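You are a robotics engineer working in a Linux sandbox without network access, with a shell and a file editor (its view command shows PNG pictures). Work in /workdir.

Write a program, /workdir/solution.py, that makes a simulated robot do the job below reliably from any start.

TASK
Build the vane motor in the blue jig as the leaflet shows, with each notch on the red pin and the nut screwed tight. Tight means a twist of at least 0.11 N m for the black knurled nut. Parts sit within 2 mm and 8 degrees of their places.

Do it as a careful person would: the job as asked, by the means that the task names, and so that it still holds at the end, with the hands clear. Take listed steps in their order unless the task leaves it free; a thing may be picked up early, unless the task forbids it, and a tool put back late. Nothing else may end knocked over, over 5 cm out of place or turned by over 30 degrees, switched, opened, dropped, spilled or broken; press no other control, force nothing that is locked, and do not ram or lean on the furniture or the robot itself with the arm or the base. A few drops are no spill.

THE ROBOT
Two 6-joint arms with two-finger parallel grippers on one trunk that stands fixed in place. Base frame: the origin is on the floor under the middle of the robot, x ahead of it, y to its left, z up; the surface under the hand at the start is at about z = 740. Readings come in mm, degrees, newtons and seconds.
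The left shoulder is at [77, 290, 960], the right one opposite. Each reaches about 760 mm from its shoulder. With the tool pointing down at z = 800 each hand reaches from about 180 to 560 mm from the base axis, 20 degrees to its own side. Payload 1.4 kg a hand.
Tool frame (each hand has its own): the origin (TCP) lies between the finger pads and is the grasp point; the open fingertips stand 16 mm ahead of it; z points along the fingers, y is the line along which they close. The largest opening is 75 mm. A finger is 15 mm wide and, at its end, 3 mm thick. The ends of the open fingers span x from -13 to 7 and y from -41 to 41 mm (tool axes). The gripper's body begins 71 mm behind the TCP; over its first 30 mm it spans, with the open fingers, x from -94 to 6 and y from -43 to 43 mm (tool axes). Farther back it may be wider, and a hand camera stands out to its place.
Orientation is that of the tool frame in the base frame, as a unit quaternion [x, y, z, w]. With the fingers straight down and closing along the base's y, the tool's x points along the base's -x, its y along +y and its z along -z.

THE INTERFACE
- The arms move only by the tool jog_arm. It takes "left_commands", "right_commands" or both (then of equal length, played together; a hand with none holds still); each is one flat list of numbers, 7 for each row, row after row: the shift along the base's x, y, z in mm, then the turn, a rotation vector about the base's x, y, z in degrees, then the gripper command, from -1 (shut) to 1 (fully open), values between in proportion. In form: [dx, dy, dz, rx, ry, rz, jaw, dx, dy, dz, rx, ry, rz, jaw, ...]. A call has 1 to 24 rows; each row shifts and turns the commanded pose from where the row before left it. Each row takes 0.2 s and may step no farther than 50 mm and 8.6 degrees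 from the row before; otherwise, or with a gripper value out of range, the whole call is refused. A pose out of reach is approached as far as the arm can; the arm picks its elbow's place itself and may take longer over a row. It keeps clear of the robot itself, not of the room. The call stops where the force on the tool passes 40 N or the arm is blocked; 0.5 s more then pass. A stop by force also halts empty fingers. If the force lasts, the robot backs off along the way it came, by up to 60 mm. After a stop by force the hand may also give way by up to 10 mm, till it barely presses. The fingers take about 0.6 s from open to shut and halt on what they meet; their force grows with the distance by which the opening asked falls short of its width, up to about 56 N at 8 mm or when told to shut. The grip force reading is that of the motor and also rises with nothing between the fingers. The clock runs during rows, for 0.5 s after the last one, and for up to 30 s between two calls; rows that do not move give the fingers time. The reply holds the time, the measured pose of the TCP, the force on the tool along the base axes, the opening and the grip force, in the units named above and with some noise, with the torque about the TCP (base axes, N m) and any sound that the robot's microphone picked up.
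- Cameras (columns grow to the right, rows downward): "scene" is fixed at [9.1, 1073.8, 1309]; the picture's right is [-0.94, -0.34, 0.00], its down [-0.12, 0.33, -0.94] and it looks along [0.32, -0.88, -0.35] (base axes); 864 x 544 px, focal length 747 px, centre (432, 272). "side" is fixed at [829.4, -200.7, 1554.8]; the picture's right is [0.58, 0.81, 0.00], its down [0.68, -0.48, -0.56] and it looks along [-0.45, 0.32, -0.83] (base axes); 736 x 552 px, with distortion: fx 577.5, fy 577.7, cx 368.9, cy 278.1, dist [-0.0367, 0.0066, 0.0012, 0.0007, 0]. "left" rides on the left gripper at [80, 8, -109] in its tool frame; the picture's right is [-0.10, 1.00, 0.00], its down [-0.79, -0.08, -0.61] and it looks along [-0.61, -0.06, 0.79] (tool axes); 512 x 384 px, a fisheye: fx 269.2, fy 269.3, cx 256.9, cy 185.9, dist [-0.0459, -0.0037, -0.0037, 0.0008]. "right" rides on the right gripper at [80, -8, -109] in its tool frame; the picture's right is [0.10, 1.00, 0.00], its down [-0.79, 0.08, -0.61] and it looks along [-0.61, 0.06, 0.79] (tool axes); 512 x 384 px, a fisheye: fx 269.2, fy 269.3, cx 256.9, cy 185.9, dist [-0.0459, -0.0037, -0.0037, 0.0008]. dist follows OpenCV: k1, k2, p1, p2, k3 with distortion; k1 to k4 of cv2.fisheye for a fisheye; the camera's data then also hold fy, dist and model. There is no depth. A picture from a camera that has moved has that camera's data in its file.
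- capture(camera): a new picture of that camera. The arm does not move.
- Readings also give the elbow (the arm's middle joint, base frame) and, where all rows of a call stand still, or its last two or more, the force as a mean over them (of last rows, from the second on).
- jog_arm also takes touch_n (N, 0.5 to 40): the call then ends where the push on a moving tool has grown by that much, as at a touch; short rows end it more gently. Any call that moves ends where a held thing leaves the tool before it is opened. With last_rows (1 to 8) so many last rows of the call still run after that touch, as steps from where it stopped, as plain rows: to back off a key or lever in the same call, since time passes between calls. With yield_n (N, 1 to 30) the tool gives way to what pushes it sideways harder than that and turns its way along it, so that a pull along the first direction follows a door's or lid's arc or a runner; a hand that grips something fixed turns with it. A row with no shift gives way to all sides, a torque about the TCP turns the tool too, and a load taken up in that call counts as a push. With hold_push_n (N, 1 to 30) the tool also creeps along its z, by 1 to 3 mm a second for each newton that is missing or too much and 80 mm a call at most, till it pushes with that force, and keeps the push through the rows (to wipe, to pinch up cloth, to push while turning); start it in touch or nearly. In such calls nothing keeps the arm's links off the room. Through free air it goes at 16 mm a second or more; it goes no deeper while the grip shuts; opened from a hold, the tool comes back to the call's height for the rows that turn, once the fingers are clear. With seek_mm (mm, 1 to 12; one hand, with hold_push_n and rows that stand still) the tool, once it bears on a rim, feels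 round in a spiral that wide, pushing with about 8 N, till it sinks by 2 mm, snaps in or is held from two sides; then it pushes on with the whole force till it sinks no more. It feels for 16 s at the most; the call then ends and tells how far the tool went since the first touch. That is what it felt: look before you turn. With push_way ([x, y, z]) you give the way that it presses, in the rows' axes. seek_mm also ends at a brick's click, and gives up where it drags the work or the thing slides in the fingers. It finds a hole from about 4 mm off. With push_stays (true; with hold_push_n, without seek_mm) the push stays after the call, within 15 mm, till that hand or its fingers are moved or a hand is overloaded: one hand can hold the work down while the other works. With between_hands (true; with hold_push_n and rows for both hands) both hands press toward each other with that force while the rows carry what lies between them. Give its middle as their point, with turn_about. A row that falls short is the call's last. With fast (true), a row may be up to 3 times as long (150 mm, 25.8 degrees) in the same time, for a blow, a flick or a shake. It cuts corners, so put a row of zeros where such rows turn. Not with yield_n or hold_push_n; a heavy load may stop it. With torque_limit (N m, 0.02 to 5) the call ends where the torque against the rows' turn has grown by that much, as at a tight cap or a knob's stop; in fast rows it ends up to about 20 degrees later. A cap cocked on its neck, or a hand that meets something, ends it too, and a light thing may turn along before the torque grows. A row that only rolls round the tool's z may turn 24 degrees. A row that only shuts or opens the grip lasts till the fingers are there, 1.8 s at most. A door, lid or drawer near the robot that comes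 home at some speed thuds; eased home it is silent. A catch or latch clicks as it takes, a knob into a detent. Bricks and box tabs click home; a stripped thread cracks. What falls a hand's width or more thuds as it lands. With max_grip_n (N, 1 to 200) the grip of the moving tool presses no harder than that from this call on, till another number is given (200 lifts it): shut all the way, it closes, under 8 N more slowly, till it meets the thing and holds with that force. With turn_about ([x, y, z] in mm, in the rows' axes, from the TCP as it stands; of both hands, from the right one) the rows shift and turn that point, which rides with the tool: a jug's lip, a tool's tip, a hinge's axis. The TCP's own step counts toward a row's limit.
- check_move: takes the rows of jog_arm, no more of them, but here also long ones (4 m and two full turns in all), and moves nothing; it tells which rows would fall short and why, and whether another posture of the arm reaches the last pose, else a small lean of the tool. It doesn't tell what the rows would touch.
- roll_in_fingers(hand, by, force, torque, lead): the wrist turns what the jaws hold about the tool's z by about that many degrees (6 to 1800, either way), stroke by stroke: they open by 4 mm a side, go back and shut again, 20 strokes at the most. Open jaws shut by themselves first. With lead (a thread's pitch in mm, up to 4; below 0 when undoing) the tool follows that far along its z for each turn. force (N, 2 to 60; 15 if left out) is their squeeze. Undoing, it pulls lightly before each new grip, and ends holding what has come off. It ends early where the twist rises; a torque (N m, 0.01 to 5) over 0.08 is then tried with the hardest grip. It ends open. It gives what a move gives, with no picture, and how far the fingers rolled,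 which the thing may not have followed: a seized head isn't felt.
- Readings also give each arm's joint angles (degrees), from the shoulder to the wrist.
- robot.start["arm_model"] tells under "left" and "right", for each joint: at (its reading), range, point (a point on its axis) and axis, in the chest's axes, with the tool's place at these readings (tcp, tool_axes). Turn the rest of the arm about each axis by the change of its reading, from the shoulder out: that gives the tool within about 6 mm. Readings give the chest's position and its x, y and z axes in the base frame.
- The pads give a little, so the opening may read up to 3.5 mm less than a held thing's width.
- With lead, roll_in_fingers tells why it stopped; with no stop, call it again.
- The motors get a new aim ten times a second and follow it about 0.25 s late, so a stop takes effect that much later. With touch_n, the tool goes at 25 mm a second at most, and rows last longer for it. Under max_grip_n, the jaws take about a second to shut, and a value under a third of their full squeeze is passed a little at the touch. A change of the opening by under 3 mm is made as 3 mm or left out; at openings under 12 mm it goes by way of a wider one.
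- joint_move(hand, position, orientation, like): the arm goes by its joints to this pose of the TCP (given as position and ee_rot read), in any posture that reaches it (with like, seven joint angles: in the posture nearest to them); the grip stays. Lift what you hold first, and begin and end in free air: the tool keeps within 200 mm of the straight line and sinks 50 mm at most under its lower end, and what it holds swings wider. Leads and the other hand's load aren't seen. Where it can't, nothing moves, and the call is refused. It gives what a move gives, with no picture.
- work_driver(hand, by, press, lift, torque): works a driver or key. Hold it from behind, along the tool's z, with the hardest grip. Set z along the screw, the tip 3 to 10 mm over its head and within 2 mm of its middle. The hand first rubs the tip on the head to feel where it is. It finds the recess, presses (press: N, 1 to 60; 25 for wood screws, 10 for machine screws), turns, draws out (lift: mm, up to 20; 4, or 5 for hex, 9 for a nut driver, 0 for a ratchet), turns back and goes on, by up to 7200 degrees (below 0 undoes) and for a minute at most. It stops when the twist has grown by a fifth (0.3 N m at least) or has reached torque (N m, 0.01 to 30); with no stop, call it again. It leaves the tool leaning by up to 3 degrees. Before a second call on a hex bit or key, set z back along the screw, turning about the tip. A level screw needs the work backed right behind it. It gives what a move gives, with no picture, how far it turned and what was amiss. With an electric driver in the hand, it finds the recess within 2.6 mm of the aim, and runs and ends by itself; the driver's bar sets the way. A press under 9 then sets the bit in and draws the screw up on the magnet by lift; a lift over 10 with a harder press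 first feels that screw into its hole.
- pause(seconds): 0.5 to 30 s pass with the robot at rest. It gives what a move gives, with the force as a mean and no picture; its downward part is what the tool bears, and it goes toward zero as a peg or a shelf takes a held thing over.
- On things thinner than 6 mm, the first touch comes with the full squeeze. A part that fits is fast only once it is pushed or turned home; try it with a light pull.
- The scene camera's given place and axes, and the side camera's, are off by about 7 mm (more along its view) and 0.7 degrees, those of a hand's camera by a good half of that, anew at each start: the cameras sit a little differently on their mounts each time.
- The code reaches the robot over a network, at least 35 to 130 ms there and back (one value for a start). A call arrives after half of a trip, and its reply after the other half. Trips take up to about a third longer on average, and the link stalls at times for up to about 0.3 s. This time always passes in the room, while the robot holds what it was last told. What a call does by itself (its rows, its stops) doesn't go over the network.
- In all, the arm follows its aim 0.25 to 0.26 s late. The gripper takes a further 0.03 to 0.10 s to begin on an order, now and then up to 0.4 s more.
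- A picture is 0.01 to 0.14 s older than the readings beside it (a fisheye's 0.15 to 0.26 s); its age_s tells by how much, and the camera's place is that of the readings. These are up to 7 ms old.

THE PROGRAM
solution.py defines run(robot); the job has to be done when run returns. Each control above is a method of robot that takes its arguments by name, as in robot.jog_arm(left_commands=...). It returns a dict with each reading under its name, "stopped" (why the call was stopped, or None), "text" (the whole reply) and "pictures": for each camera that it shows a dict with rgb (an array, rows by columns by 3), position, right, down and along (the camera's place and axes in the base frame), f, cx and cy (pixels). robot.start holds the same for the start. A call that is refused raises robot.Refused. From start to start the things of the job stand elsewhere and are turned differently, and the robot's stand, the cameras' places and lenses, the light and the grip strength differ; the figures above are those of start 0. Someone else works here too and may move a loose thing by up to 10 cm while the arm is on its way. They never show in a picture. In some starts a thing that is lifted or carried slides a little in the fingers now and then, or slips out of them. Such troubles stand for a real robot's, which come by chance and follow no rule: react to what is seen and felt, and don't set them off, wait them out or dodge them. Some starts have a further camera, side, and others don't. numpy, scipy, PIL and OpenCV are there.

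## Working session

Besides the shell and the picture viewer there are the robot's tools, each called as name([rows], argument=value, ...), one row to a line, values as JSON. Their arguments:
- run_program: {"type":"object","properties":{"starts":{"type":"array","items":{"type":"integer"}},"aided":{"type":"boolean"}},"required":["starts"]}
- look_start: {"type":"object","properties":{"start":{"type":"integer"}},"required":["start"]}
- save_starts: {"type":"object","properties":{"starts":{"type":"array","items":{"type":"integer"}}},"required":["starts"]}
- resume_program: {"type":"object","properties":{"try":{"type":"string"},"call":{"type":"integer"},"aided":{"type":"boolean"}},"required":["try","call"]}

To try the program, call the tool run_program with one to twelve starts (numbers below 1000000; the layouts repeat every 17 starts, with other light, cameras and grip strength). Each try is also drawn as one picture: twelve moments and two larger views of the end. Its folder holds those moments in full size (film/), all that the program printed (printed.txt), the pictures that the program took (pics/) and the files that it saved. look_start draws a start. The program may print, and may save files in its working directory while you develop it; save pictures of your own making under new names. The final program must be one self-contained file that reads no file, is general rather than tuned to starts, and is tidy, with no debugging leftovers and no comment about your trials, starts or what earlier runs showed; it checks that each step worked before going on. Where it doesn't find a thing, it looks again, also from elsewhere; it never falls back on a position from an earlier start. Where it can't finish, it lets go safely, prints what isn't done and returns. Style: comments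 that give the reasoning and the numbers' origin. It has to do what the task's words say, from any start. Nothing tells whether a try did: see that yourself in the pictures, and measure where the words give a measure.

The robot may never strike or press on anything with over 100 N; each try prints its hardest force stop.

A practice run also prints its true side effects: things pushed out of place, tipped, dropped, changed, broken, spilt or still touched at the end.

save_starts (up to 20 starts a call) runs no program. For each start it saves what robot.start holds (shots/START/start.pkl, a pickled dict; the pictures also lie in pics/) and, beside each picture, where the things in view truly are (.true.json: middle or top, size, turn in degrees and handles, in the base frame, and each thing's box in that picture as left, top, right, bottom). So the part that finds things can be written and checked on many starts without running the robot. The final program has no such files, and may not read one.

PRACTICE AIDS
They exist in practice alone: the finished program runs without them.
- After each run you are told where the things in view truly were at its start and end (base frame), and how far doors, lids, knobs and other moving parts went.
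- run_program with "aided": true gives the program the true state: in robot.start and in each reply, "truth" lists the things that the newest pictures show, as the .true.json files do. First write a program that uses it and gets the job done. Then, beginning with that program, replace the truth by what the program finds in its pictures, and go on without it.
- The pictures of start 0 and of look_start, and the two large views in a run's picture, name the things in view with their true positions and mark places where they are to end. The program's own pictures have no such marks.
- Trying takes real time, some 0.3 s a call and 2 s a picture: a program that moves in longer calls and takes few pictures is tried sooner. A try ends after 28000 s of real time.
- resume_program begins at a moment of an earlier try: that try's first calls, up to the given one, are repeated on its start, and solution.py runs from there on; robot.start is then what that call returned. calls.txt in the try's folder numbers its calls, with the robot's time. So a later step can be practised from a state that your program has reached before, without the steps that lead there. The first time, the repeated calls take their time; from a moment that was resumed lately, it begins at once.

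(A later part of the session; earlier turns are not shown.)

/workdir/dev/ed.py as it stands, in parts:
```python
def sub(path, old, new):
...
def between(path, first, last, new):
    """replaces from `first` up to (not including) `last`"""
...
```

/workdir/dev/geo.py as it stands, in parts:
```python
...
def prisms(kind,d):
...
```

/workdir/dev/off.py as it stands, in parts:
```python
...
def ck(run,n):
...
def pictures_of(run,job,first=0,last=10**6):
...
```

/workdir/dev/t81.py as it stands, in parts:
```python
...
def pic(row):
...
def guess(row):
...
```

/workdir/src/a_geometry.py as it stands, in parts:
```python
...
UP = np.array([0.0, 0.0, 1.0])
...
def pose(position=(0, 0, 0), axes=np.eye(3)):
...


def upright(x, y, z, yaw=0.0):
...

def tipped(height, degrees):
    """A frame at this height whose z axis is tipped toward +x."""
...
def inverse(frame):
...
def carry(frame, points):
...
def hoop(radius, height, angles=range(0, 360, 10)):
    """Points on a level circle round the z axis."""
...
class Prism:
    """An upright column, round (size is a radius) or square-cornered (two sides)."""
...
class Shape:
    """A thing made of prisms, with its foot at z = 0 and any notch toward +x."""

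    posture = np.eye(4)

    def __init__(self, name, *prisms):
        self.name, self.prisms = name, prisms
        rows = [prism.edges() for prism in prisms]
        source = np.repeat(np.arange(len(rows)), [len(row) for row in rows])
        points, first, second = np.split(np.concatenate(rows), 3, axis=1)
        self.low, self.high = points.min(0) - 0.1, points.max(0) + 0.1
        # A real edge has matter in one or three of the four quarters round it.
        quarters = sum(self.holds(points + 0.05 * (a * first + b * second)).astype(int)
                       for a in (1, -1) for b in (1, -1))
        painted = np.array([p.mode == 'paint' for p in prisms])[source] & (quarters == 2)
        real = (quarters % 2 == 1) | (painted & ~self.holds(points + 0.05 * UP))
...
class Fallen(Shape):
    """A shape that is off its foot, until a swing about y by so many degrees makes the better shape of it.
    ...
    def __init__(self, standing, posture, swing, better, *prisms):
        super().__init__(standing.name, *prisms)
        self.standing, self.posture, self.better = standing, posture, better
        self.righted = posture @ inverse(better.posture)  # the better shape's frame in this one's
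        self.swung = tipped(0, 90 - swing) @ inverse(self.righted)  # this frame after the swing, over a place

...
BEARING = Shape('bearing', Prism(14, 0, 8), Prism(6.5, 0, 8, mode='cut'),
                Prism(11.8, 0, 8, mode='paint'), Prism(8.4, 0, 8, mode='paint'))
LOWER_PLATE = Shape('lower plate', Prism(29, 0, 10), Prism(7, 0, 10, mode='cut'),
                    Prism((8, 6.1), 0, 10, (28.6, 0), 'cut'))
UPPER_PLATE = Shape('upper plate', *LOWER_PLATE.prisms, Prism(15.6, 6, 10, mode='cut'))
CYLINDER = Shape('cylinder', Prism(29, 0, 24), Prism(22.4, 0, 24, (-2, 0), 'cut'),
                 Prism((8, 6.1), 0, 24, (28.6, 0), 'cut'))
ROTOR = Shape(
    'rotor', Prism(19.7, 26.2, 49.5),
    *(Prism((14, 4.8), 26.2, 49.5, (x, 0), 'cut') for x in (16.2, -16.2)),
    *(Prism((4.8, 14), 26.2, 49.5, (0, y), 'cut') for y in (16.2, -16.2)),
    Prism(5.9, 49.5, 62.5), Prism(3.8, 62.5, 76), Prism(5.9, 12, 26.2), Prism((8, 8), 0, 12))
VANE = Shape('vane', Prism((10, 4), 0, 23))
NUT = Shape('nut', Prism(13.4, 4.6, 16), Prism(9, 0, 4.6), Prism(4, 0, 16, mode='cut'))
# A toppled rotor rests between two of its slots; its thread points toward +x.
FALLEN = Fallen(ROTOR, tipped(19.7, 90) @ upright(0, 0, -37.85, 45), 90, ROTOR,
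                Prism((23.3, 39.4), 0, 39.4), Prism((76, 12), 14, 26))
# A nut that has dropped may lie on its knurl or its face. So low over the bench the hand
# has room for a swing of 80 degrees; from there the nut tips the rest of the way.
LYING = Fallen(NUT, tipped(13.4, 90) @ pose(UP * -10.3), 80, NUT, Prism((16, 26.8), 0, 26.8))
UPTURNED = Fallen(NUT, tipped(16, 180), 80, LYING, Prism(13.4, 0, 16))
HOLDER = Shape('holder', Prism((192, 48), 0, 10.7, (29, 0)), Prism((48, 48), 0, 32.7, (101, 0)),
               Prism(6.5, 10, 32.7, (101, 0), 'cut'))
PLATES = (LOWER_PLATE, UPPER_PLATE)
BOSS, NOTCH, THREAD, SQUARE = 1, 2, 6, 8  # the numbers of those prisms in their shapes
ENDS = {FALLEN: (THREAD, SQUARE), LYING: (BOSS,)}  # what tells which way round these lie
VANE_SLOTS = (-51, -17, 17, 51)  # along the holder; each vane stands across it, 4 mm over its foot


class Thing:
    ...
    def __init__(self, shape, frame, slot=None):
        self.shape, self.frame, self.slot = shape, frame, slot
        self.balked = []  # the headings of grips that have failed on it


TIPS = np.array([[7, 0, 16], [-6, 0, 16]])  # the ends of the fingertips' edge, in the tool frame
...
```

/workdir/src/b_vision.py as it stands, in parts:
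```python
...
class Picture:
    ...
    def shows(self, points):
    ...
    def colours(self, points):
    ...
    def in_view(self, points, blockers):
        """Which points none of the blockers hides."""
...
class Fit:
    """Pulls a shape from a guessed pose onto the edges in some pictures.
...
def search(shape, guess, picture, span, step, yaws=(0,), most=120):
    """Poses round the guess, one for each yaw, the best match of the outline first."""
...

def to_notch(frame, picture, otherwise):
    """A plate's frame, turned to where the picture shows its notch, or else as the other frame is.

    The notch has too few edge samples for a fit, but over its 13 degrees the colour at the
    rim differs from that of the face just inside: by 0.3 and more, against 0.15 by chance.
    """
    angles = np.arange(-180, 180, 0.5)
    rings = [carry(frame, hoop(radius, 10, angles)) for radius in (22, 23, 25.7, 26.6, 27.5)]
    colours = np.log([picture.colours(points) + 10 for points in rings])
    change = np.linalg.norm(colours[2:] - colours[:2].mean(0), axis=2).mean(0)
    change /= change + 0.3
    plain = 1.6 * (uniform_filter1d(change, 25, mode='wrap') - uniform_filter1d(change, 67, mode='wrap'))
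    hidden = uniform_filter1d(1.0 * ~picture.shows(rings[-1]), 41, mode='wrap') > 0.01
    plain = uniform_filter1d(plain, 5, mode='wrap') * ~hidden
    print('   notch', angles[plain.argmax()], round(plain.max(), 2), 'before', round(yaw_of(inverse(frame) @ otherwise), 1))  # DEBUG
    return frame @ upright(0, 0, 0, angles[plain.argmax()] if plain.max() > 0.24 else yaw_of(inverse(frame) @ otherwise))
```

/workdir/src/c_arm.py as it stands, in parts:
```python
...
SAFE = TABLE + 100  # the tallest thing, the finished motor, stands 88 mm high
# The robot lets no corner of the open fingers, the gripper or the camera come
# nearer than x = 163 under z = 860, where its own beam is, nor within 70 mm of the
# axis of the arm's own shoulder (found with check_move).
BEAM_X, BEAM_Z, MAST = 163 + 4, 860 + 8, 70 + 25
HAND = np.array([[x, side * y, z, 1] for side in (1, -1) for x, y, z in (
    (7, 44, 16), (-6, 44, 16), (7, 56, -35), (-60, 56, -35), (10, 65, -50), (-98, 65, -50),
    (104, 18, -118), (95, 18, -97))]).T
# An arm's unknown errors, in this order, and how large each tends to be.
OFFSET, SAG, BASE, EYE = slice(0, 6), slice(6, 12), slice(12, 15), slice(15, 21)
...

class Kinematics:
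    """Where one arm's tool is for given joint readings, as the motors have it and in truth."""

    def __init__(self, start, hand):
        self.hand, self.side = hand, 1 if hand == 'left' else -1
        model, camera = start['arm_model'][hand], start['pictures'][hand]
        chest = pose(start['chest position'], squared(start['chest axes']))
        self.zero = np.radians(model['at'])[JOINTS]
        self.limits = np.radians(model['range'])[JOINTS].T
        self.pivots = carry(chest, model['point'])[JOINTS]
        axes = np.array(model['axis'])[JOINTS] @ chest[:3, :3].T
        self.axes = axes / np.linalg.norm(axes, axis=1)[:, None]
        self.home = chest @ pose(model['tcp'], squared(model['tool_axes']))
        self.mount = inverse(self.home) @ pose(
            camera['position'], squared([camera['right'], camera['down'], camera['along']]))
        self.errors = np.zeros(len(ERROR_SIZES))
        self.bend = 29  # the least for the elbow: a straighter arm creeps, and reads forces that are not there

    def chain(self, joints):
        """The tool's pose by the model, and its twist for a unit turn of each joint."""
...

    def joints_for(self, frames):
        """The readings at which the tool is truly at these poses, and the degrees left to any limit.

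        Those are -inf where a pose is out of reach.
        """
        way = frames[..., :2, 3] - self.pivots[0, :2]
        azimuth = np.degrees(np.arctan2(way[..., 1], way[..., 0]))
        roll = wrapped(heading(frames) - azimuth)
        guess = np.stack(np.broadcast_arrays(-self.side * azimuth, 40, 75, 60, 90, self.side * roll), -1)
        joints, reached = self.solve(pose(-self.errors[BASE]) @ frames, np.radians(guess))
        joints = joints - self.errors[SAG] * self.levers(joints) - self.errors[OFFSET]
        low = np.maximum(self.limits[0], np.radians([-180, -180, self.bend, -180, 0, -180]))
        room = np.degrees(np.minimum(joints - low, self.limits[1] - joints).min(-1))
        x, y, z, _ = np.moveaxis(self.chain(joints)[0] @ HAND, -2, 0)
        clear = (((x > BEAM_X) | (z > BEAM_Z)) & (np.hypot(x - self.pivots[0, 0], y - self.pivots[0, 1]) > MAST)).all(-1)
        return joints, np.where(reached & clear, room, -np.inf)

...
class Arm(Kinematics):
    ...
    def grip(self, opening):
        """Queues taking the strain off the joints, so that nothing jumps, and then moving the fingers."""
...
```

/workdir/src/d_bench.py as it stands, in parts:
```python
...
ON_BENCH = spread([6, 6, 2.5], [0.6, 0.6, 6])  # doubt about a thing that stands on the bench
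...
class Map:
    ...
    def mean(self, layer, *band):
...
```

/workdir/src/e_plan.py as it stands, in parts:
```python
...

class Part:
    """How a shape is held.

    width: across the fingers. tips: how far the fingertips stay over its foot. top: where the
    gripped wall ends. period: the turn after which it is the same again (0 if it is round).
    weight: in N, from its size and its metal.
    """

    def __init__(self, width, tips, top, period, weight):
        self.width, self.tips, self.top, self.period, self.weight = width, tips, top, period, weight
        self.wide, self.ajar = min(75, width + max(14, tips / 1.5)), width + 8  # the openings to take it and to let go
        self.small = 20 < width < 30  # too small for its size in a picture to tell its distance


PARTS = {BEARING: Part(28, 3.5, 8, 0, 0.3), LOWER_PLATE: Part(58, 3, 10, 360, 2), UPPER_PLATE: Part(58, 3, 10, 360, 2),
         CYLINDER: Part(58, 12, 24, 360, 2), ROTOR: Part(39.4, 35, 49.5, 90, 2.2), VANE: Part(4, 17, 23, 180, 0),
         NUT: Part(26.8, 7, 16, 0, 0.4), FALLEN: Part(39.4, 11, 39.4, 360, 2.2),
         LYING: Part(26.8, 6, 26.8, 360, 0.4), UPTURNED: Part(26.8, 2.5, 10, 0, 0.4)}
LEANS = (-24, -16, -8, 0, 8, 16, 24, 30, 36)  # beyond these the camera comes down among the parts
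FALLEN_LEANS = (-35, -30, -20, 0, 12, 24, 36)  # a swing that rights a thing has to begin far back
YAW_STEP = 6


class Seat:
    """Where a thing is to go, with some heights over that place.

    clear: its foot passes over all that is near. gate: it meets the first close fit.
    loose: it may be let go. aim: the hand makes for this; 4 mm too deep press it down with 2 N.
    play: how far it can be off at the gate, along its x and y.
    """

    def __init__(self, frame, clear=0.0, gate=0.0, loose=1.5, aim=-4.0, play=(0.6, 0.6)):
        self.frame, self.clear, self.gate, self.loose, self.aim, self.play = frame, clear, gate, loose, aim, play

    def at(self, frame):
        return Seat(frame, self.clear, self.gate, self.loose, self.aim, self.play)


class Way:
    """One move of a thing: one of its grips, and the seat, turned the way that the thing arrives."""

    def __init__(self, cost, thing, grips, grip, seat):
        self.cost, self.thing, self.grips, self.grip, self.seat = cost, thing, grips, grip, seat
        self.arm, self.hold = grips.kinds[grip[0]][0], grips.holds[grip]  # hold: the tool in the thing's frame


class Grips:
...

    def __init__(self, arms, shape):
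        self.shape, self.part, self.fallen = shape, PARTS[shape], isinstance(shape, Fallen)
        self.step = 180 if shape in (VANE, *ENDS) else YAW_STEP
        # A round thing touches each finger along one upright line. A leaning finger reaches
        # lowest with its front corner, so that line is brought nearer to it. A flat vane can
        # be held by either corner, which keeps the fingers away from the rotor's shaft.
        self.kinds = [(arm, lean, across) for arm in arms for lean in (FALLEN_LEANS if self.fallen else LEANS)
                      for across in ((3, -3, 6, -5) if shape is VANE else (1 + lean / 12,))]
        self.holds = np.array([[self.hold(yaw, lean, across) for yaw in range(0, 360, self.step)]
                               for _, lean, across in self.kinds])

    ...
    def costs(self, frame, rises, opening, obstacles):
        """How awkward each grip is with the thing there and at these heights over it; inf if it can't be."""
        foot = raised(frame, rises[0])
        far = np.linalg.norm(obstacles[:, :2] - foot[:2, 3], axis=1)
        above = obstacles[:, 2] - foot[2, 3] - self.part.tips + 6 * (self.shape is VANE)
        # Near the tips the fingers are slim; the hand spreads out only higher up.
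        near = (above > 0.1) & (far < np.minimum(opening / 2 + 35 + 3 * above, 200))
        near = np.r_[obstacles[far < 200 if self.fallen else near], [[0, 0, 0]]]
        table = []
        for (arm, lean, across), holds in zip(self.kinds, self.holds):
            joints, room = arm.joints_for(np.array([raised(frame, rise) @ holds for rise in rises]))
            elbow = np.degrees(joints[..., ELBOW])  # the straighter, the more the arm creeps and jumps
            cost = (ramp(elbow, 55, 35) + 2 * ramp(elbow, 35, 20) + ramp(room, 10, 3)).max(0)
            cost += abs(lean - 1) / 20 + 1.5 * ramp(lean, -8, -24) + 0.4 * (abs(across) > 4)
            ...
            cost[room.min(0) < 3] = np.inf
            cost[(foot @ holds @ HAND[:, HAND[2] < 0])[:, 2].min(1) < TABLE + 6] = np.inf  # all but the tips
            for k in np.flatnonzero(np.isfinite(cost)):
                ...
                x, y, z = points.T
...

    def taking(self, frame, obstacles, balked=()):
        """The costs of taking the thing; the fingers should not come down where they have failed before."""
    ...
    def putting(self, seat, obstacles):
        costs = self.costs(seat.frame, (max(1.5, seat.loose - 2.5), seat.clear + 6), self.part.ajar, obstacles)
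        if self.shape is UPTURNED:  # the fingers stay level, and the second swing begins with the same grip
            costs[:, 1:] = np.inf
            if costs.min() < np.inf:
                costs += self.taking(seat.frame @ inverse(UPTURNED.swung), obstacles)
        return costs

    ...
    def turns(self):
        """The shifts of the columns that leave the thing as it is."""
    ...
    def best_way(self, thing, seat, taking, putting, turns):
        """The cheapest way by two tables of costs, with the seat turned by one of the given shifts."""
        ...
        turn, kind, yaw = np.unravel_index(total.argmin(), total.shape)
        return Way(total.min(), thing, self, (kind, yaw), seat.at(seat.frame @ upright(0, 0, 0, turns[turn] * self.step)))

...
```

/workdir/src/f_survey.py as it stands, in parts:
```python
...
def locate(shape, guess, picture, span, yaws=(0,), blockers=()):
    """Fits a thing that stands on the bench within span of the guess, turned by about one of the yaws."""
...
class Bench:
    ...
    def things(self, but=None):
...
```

```bash
cd /workdir && cat > dev/t83.py <<'E'
import sys; __name__='x'
exec(open('/workdir/dev/t81.py').read())
print0=print
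def print(*a,**k): pass
V={}
for name,sq in (('r4.3',Prism(4.3,0,12)),('r4.8',Prism(4.8,0,12))):
    S=Shape('rotor',ROTOR.prisms[0],*ROTOR.prisms[5:8],sq)
    V[name]=Fallen(S, tipped(19.7, 90) @ upright(0, 0, -37.85), 90, ROTOR, *FALLEN.prisms)
V['old']=FALLEN
R={k:[] for k in V}; F={k:[] for k in V}; rng=np.random.default_rng(0)
for row in D:
    if np.linalg.norm(row[6][:3,3]-row[2]['centre'])>330 or row[0]=='030_start182': continue
    p=pic(row); g=guess(row)
    if p.shows(carry(g,FALLEN.points)).mean()<.8: continue
    for k,s in V.items():
        fr=search(s,g,p,16,1.6,(-6,0,6))[:3]
        f=max((Fit(s,x@upright(0,0,0,y),[p],ON_BENCH) for x in fr for y in (0,180)),key=lambda f:f.support); R[k].append(f.support)
    # chance: on the jig and the leaflet
    for g2 in (row[3]@upright(*rng.uniform(-30,30,2),0,rng.uniform(0,180)),):
      if p.shows(carry(g2,FALLEN.points)).mean()>.8:
        for k,s in V.items():
            fr=search(s,g2,p,16,1.6,range(0,180,10))[:3]
            F[k].append(max(Fit(s,x,[p],ON_BENCH).support for x in fr))
for k in V: print0(k,len(R[k]),np.percentile(R[k],[0,5,10,25,50,90]).round(2),len(F[k]),np.percentile(F[k],[50,75,90,100]).round(2))
E
python3 dev/t83.py
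```

```text
r4.3 65 [0.48 0.61 0.63 0.71 0.76 0.84] 44 [0.41 0.47 0.53 0.63]
r4.8 65 [0.51 0.59 0.67 0.73 0.76 0.83] 44 [0.4  0.47 0.51 0.63]
old 65 [0.5  0.56 0.59 0.65 0.7  0.81] 44 [0.4  0.49 0.55 0.61]
```

```bash
cd /workdir && grep -h "pockets" runs/03[245]*/trace.txt | sed 's/np.float64//g' | tr -d ' []()' | sed 's/pockets//' | tr '\n' ' '; echo; grep -n "" runs/035_start238/trace.txt | sed -n '/== nut/,/== spanner/p' | cut -c1-200 | head -40; cat > dev/t84.py <<'E'
exec(open('/workdir/dev/off.py').read())
print0=print
def print(*a,**k): pass
R={0:[],1:[]}
for d in sorted(glob.glob('/workdir/runs/03[45]_start*')):
    run=d.split('/')[-1]; tr=open(d+'/trace.txt').read()
    calls=[(m[0],int(m[1])) for m in re.findall(r'== (lower|upper) plate call (\d+)',tr)]
    if not calls or run.endswith('232'): continue
    job=ck(run,calls[0][1]); log,notes,pics=pictures_of(run,job); out=[]
    for which,c in calls:
        j=ck(run,c); plate=next((t for t in j.bench.loose if t.shape.name==which+' plate'),None)
        for k in [k for k in pics if c<k<c+9][:3]:
            p=pics[k]
            if p.fingers.half*2<70: continue
            others=j.bench.things(plate); f=locate(LOWER_PLATE,plate.frame,p,16,blockers=others)
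            if f.support<.55: continue
            rings=[carry(f.frame,hoop(r,10)) for r in range(11,19)]
            seen=np.all([p.shows(x)&p.in_view(x,others) for x in rings],axis=0)
            v=np.ptp(np.log([p.colours(x).mean(1)+10 for x in rings]),axis=0)[seen]
            R[which=='upper'].append((v.mean(),np.median(v),f.support)); out.append((which[0],round(float(v.mean()),2)))
    del log,pics
for k in R: print0(k,len(R[k]),np.percentile(R[k],[0,5,25,50,75,95,100],axis=0).T.round(2))
E
timeout 550 python3 dev/t84.py
```

```text
0.03,0.43 0.04,0.4 0.04,0.59 0.03,0.64 0.03,0.44 0.03,0.36 0.03,0.42 0.03,0.56 0.03,0.45 0.02,0.51 0.58,0.04 0.53,0.02 0.03,0.51 0.04,0.5 0.03,0.5 0.49,0.02 0.02,0.48 0.03,0.47 0.03,0.36 0.03,0.56 0.59,0.03 0.03,0.52 0.03,0.41 0.04,0.61 
301:== nut call 325 right (30, 3.5) cost 3.5 at [ 573. -178.] to [492.  99. 819.] yaws [-48, 42]
302:   check holder 88 0.95 [ 2.9  6.9 -3.4  0.   0.8  0.8] z 738.2 notch 0.82
303:   check nut 99 0.85 [ 0.6  4.1 -0.8  0.1  0.2  0. ] z 739.2 notch 0.77
304:   check nut 99 0.7 [-0.2  0.1 -0.2  0.1  0.1  0. ] z 739.0 notch 0.59
305:   boss 0.73 0.59 0.6
306:Trying again, because the nut is turned otherwise than it seemed from above.
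307:!! the nut is turned otherwise than it seemed from above
308:== nut off its foot call 331 right (-30, -1.5) cost 9.1 at [ 574. -174.] to [346. -62. 752.] yaws [-96, -45]
309:   check holder 370 0.99 [ 0.2  0.5  0.  -0.3  0.8 -0.2] z 738.2 notch 0.88
310:   check nut 118 0.36 [ 0.7 -0.7  3.3 -0.  -0.   0. ] z 742.3 notch 0.68
311:Trying again, because the nut is not where it was.
312:!! the nut is not where it was
313:     nut [ 574.  -177.5] 0.58 [(0.84, 0), (0.87, 0)]  0.94
314:     nut [685. -14.] 0.26 [(0.54, 0), (0.53, 0)]  0.3
315:     nut [649. -38.] 0.24 [(0.51, 0), (0.52, 0)]  0.25
316:== nut call 342 right (30, 3.5) cost 3.5 at [ 575. -173.] to [492.  99. 819.] yaws [-48, 42]
317:   drift 0.5 50
318:   check holder 93 0.95 [-0.  -0.5 -0.5 -0.   0.4  0.3] z 737.7 notch 0.86
319:   check nut 98 0.8 [-0.4 -0.6 -1.1  0.1  0.1  0. ] z 738.9 notch 0.68
320:   check nut 101 0.64 [-0.8  0.4 -0.1  0.   0.1  0. ] z 738.9 notch 0.41
321:   boss 0.63 0.47 0.21
322:   felt 109 0.68 [ 0.4 -0.6 -0.8 -0.   0.   0. ] level 738.1 [-0.4, -0.1, 5.6]
323:   at [ 0.5 -1.6 -1.1] [-0.   0.1  0. ]
324:   gripped 25.4 56.1
325:   held 66 0.75 [-1.5 -0.1 -0.9 -0.  -0.4  0. ] total [-1.  -0.1 -2.4 -0.1 -0.5 -0. ]  0.75
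326:   held 66 0.75 [ 0.  -0.   0.  -0.1  0.1  0.1] total [-1.  -0.1 -2.4 -0.2 -0.4  0.1]  0.74
327:   jig 331 0.88 [-1.2  3.1  0.5  0.3  0.2  0.3] tilt 0.31
328:   held 64 0.75 [-0.  -0.   0.  -0.1  0.1  0.1] total [-1.  -0.1 -2.4 -0.2 -0.4  0.1]  0.75
329:   jig 340 0.89 [-0.5  0.2 -0.5  0.  -0.   0.1] tilt 0.32
330:  over 5 [-3.3  1.3  8.1  0.4  0.4  0. ] [0. 0.] askew 
331:   held 66 0.77 [ 0.   0.   0.  -0.1 -0.1  0.1] total [-1.  -0.1 -2.4 -0.3 -0.6  0.1]  0.77
332:   jig 380 0.91 [ 0.3 -0.1  0.5 -0.  -0.  -0.1] tilt 0.31
333:  over 5 [-3.6  3.7  5.   0.7  0.7  0. ] [0. 0.] askew 
334:   held 67 0.79 [ 0.  -0.   0.  -0.1 -0.   0.1] total [-1.  -0.1 -2.4 -0.2 -0.5  0. ]  0.78
335:   jig 369 0.92 [ 0.7 -0.2  0.4  0.  -0.  -0.1] tilt 0.3
336:  over 5 [-1.3  1.6  7.6  0.3  0.5  0.1] [0. 0.]  
337:  peck [-2.3 -0.  -1.2  0.3  0.3 -0.1] [-3.8, -2.6, 0.2]
338:   held 66 0.76 [-0.  -0.   0.  -0.1 -0.2  0.1] total [-1.  -0.1 -2.4 -0.3 -0.7  0.1]  0.76
339:   jig 368 0.9 [ 0.7 -1.7 -1.1 -0.1  0.1 -0.2] tilt 0.25
340:!! adrift 379 [ -4.1  -4.5 -16.   -0.9   1.   -0. ] [42. 62. 42. 47. 89. -1.]
0 49 [[0.02 0.03 0.04 0.06 0.08 0.1  0.11]
 [0.02 0.02 0.04 0.05 0.07 0.09 0.1 ]
 [0.79 0.83 0.88 0.9  0.92 0.93 0.94]]
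1 78 [[0.25 0.33 0.46 0.53 0.62 0.92 1.05]
 [0.23 0.26 0.34 0.42 0.51 1.   1.24]
 [0.75 0.76 0.82 0.85 0.87 0.91 0.95]]
```

```bash
cd /workdir && cp -r src src_bak15 && cat dev/ed.py && cat > /tmp/e1.py <<'E'
exec(open('/workdir/dev/ed.py').read())
# ---- shapes
sub('a','''    posture = np.eye(4)

    def __init__(self, name, *prisms):
        self.name, self.prisms = name, prisms
''','''    posture, on_side = np.eye(4), False

    def __init__(self, name, *prisms):
        self.name, self.prisms, self.standing = name, prisms, self
''')
sub('a','''        self.standing, self.posture, self.better = standing, posture, better
''','''        self.standing, self.posture, self.better = standing, posture, better
        self.on_side = abs(posture[2, 2]) < 0.5
''')
sub('a','''# A toppled rotor rests between two of its slots; its thread points toward +x.
FALLEN = Fallen(ROTOR, tipped(19.7, 90) @ upright(0, 0, -37.85, 45), 90, ROTOR,
                Prism((23.3, 39.4), 0, 39.4), Prism((76, 12), 14, 26))
''','''PLATES = (LOWER_PLATE, UPPER_PLATE)
# A toppled rotor may lie on any side, so its model is round throughout; its thread points toward +x.
FALLEN = Fallen(Shape('rotor', ROTOR.prisms[0], *ROTOR.prisms[5:8], Prism(4.8, 0, 12)),
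                tipped(19.7, 90) @ pose(UP * -37.85), 90, ROTOR, Prism((23.3, 39.4), 0, 39.4), Prism((76, 12), 14, 26))
''')
sub('a','''UPTURNED = Fallen(NUT, tipped(16, 180), 80, LYING, Prism(13.4, 0, 16))
''','''UPTURNED = {NUT: Fallen(NUT, tipped(16, 180), 80, LYING, Prism(13.4, 0, 16))}
# A plate that has landed on the wrong face is stood on its rim, and from there laid over.
ON_RIM = {plate: Fallen(plate, tipped(29, 90) @ pose(UP * -5), 75, plate, Prism((10, 58), 0, 58)) for plate in PLATES}
UPTURNED |= {plate: Fallen(plate, tipped(10, 180), 90, ON_RIM[plate], Prism(29, 0, 10)) for plate in PLATES}
''')
sub('a','''PLATES = (LOWER_PLATE, UPPER_PLATE)
BOSS, NOTCH, THREAD, SQUARE = 1, 2, 6, 8  # the numbers of those prisms in their shapes
ENDS = {FALLEN: (THREAD, SQUARE), LYING: (BOSS,)}  # what tells which way round these lie
''','''BOSS, NOTCH = 1, 2  # the numbers of those prisms in their shapes
''')
sub('a','''        self.balked = []  # the headings of grips that have failed on it
''','''        self.balked = []      # the headings of grips that have failed on it
        self.strayed = False  # once it has been lost, it may lie any way up
''')
# ---- vision
sub('b','''def to_notch(''','''def streaks(frame, picture):
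    """How the brightness varies along the +x end of a fallen rotor: by 0.05 to 0.25 on the thread, 0.02 on the square."""
    eye = (carry(inverse(frame), picture.camera[:3, 3]) - 19.7 * UP) * [0, 1, 1]
    eye /= np.linalg.norm(eye)
    line = np.linspace([27.5, 0, 19.7], [35.5, 0, 19.7], 17) + 3.8 * eye
    strips = [picture.colours(carry(frame, line + np.cross(eye, [aside, 0, 0]))) for aside in (-1.5, 0, 1.5)]
    return np.log(np.mean(strips, axis=2) + 10).std(1).mean()


def to_notch(''')
# ---- arm
sub('c','''# The robot lets no corner of the open fingers, the gripper or the camera come
# nearer than x = 163 under z = 860, where its own beam is, nor within 70 mm of the
# axis of the arm's own shoulder (found with check_move).
BEAM_X, BEAM_Z, MAST = 163 + 4, 860 + 8, 70 + 25
HAND = np.array([[x, side * y, z, 1] for side in (1, -1) for x, y, z in (
    (7, 44, 16), (-6, 44, 16), (7, 56, -35), (-60, 56, -35), (10, 65, -50), (-98, 65, -50),
    (104, 18, -118), (95, 18, -97))]).T
''','''# The robot lets no corner of the fingers, the gripper or the camera come nearer
# than x = 160 under z = 860, where its own beam is, nor within 70 mm of the
# axis of the arm's own shoulder (found with check_move).
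BEAM_X, BEAM_Z, MAST = 160 + 6, 860 + 8, 70 + 25
''')
sub('c','''class Kinematics:''','''def hand_corners(opening):
    """The corners of fingers and camera in the tool frame, as columns; the four of the tips come first."""
    fingers = [(x, opening / 2 + y, z) for x, y, z in (
        (7, 4, 16), (-6, 4, 16), (7, 18, -35), (-60, 18, -35), (10, 27, -50), (-98, 27, -50))]
    return np.array([[x, side * y, z, 1] for x, y, z in (*fingers, (104, 18, -118), (95, 18, -97)) for side in (1, -1)]).T


class Kinematics:''')
sub('c','''        self.bend = 29  # the least for the elbow: a straighter arm creeps, and reads forces that are not there
''','''        self.bend = 29  # the least for the elbow: a straighter arm creeps, and reads forces that are not there
        self.span = 75  # the opening that its moves leave room for
''')
sub('c','''    def joints_for(self, frames):''','''    def joints_for(self, frames, span=None):''')
sub('c','''self.chain(joints)[0] @ HAND, -2, 0)''','''self.chain(joints)[0] @ hand_corners(span or self.span), -2, 0)''')
# ---- plan
between('e','class Part:','class Seat:','''class Part:
    """How a shape is held.

    width: across the fingers. tips: how far the fingertips stay over its foot. top: where the
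    gripped wall ends. period: the turn after which it is the same again (0 if it is round).
    weight: in N, from its size and its metal. yaw: of the first grip.
    """

    def __init__(self, width, tips, top, period, weight, yaw=0):
        self.width, self.tips, self.top, self.period, self.weight, self.yaw = width, tips, top, period, weight, yaw
        self.wide, self.ajar = min(75, width + max(14, tips / 1.5)), width + 8  # the openings to take it and to let go
        self.span = self.wide if yaw else 75
        self.small = 20 < width < 30 and top < 30  # too small for its size in a picture to tell its distance


PARTS = {BEARING: Part(28, 3.5, 8, 0, 0.3), CYLINDER: Part(58, 12, 24, 360, 2), VANE: Part(4, 17, 23, 180, 0),
         ROTOR: Part(39.4, 35, 49.5, 90, 2.2), FALLEN: Part(39.4, 11, 39.4, 360, 2.2),
         NUT: Part(26.8, 7, 16, 0, 0.4), LYING: Part(26.8, 6, 26.8, 360, 0.4), UPTURNED[NUT]: Part(26.8, 2.5, 10, 0, 0.4)}
PARTS |= {shape: part for plate in PLATES for shape, part in (
    (plate, Part(58, 3, 10, 360, 2)), (ON_RIM[plate], Part(58, 22, 58, 360, 2)), (UPTURNED[plate], Part(58, 3, 10, 0, 2)))}
# Where the hand has no room across a fallen rotor, it fetches it by the body's end faces, over the shaft.
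ENDWISE = Part(23.3, 30, 39.4, 360, 2.2, 90)
LEANS = (-24, -16, -8, 0, 8, 16, 24, 30, 36)  # beyond these the camera comes down among the parts
FALLEN_LEANS = (-36, -33, -30, -20, 0, 12, 24, 36)  # a swing that rights a thing has to begin far back
YAW_STEP = 6


''')
sub('e','''    def __init__(self, cost, thing, grips, grip, seat):
        self.cost, self.thing, self.grips, self.grip, self.seat = cost, thing, grips, grip, seat
''','''    def __init__(self, thing, grips, grip, seat, cost=0.0, taking=0.0):
        self.thing, self.grips, self.grip, self.seat = thing, grips, grip, seat
        self.cost, self.taking = cost, taking  # of the whole move, and of taking the thing
''')
sub('e','''    def __init__(self, arms, shape):
        self.shape, self.part, self.fallen = shape, PARTS[shape], isinstance(shape, Fallen)
        self.step = 180 if shape in (VANE, *ENDS) else YAW_STEP
''','''    def __init__(self, arms, shape, part=None):
        self.shape, self.part, self.fallen = shape, part or PARTS[shape], isinstance(shape, Fallen)
        self.step = 180 if shape is VANE or shape.on_side else YAW_STEP
''')
sub('e','for yaw in range(0, 360, self.step)]','for yaw in range(self.part.yaw, 360, self.step)]')
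sub('e','''@ holds for rise in rises]))''','''@ holds for rise in rises]), self.part.span)''')
sub('e','''(foot @ holds @ HAND[:, HAND[2] < 0])[:, 2]''','''(foot @ holds @ hand_corners(opening)[:, 4:])[:, 2]''')
sub('e','''        if self.shape is UPTURNED:  # the fingers stay level, and the second swing begins with the same grip
            costs[:, 1:] = np.inf
            if costs.min() < np.inf:
                costs += self.taking(seat.frame @ inverse(UPTURNED.swung), obstacles)
''','''        if self.shape in UPTURNED.values():  # the fingers stay level, and the second swing begins with the same grip
            costs[:, 1:] = np.inf
            if costs.min() < np.inf:
                costs += self.taking(seat.frame @ inverse(self.shape.swung), obstacles)
''')
between('e','        return Way(total.min()',None,'''        seat = seat.at(seat.frame @ upright(0, 0, 0, turns[turn] * self.step))
        return Way(thing, self, (kind, yaw), seat, total.min(), taking[kind, yaw])

    def onward(self, stopping, putting):
        """For each turn of a thing at a stop, the cost of the cheapest way on from there."""
        putting = np.min([np.roll(putting, -turn, 1) for turn in self.turns()], axis=0)
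        return [(np.roll(stopping, -turn, 1) + putting).min() for turn in range(360 // self.step)]

    def by_way_of(self, thing, stop, taking, stopping, onward):
        """The first leg of the cheapest way that sets the thing down at a stop and takes it anew.

        The second move counts as much as a cost of 3.
        """
        ways = [self.best_way(thing, stop, taking, stopping, [turn]) for turn in range(len(onward))]
        for way, cost in zip(ways, onward):
            way.cost += cost + 3
        return min(ways, key=lambda way: way.cost)


''')
E
python3 /tmp/e1.py; grep -n "ENDS\|UPTURNED\|HAND\b\|THREAD\|SQUARE" src/*.py dev/mock.py | cut -c1-170; tail -5 src/e_plan.py
```

```text
def sub(path, old, new):
    path='/workdir/src/'+[f for f in __import__('os').listdir('/workdir/src') if f.startswith(path)][0]
    s=open(path).read()
    assert s.count(old)==1, (path, old[:70], s.count(old))
    open(path,'w').write(s.replace(old,new))
def between(path, first, last, new):
    """replaces from `first` up to (not including) `last`"""
    path='/workdir/src/'+[f for f in __import__('os').listdir('/workdir/src') if f.startswith(path)][0]
    s=open(path).read(); assert s.count(first)==1,(first,s.count(first)); a=s.index(first); b=s.index(last,a+1) if last else len(s)
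    open(path,'w').write(s[:a]+new+s[b:])
src/a_geometry.py:307:UPTURNED = {NUT: Fallen(NUT, tipped(16, 180), 80, LYING, Prism(13.4, 0, 16))}
src/a_geometry.py:310:UPTURNED |= {plate: Fallen(plate, tipped(10, 180), 90, ON_RIM[plate], Prism(29, 0, 10)) for plate in PLATES}
src/e_plan.py:20:         NUT: Part(26.8, 7, 16, 0, 0.4), LYING: Part(26.8, 6, 26.8, 360, 0.4), UPTURNED[NUT]: Part(26.8, 2.5, 10, 0, 0.4)}
src/e_plan.py:22:    (plate, Part(58, 3, 10, 360, 2)), (ON_RIM[plate], Part(58, 22, 58, 360, 2)), (UPTURNED[plate], Part(58, 3, 10, 0, 2)))}
src/e_plan.py:112:        if self.shape in UPTURNED.values():  # the fingers stay level, and the second swing begins with the same grip
src/f_survey.py:38:    if shape in ENDS:  # where its ends don't tell, the guess stands
src/f_survey.py:39:        for f in fits(fit.frame @ upright(0, 0, 0, yaw) for yaw in (0, 180) if span in (10, 16)): print('   ends', round(yaw_of(f.frame)), round(f.supp
src/f_survey.py:41:                   key=lambda fit: fit.support + sum(map(fit.support_of, ENDS[shape]))
src/f_survey.py:157:        long = shape in (HOLDER, *ENDS)  # a map shows the middle of these only roughly
src/f_survey.py:170:        print('   ', 'fallen' * (shape in ENDS), shape.name, place[:2, 3], round(score, 2), [(round(float(f.support), 2), round(yaw_of(f.frame))) for 
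src/f_survey.py:271:        plain, boss = (locate(shape, nut.frame, picture, 10, blockers=self.things(nut)) for shape in (NUT, UPTURNED))
src/f_survey.py:273:        nut.shape = UPTURNED if boss.support + boss.support_of(BOSS) - plain.support > 0.33 else NUT
src/f_survey.py:311:                for yaw in ((0, 45, 90, 135) if thing.shape in (VANE, UPTURNED, *ENDS) else (0,))]
src/g_job.py:93:        if self.shape in (NUT, UPTURNED):
        for way, cost in zip(ways, onward):
            way.cost += cost + 3
        return min(ways, key=lambda way: way.cost)
```

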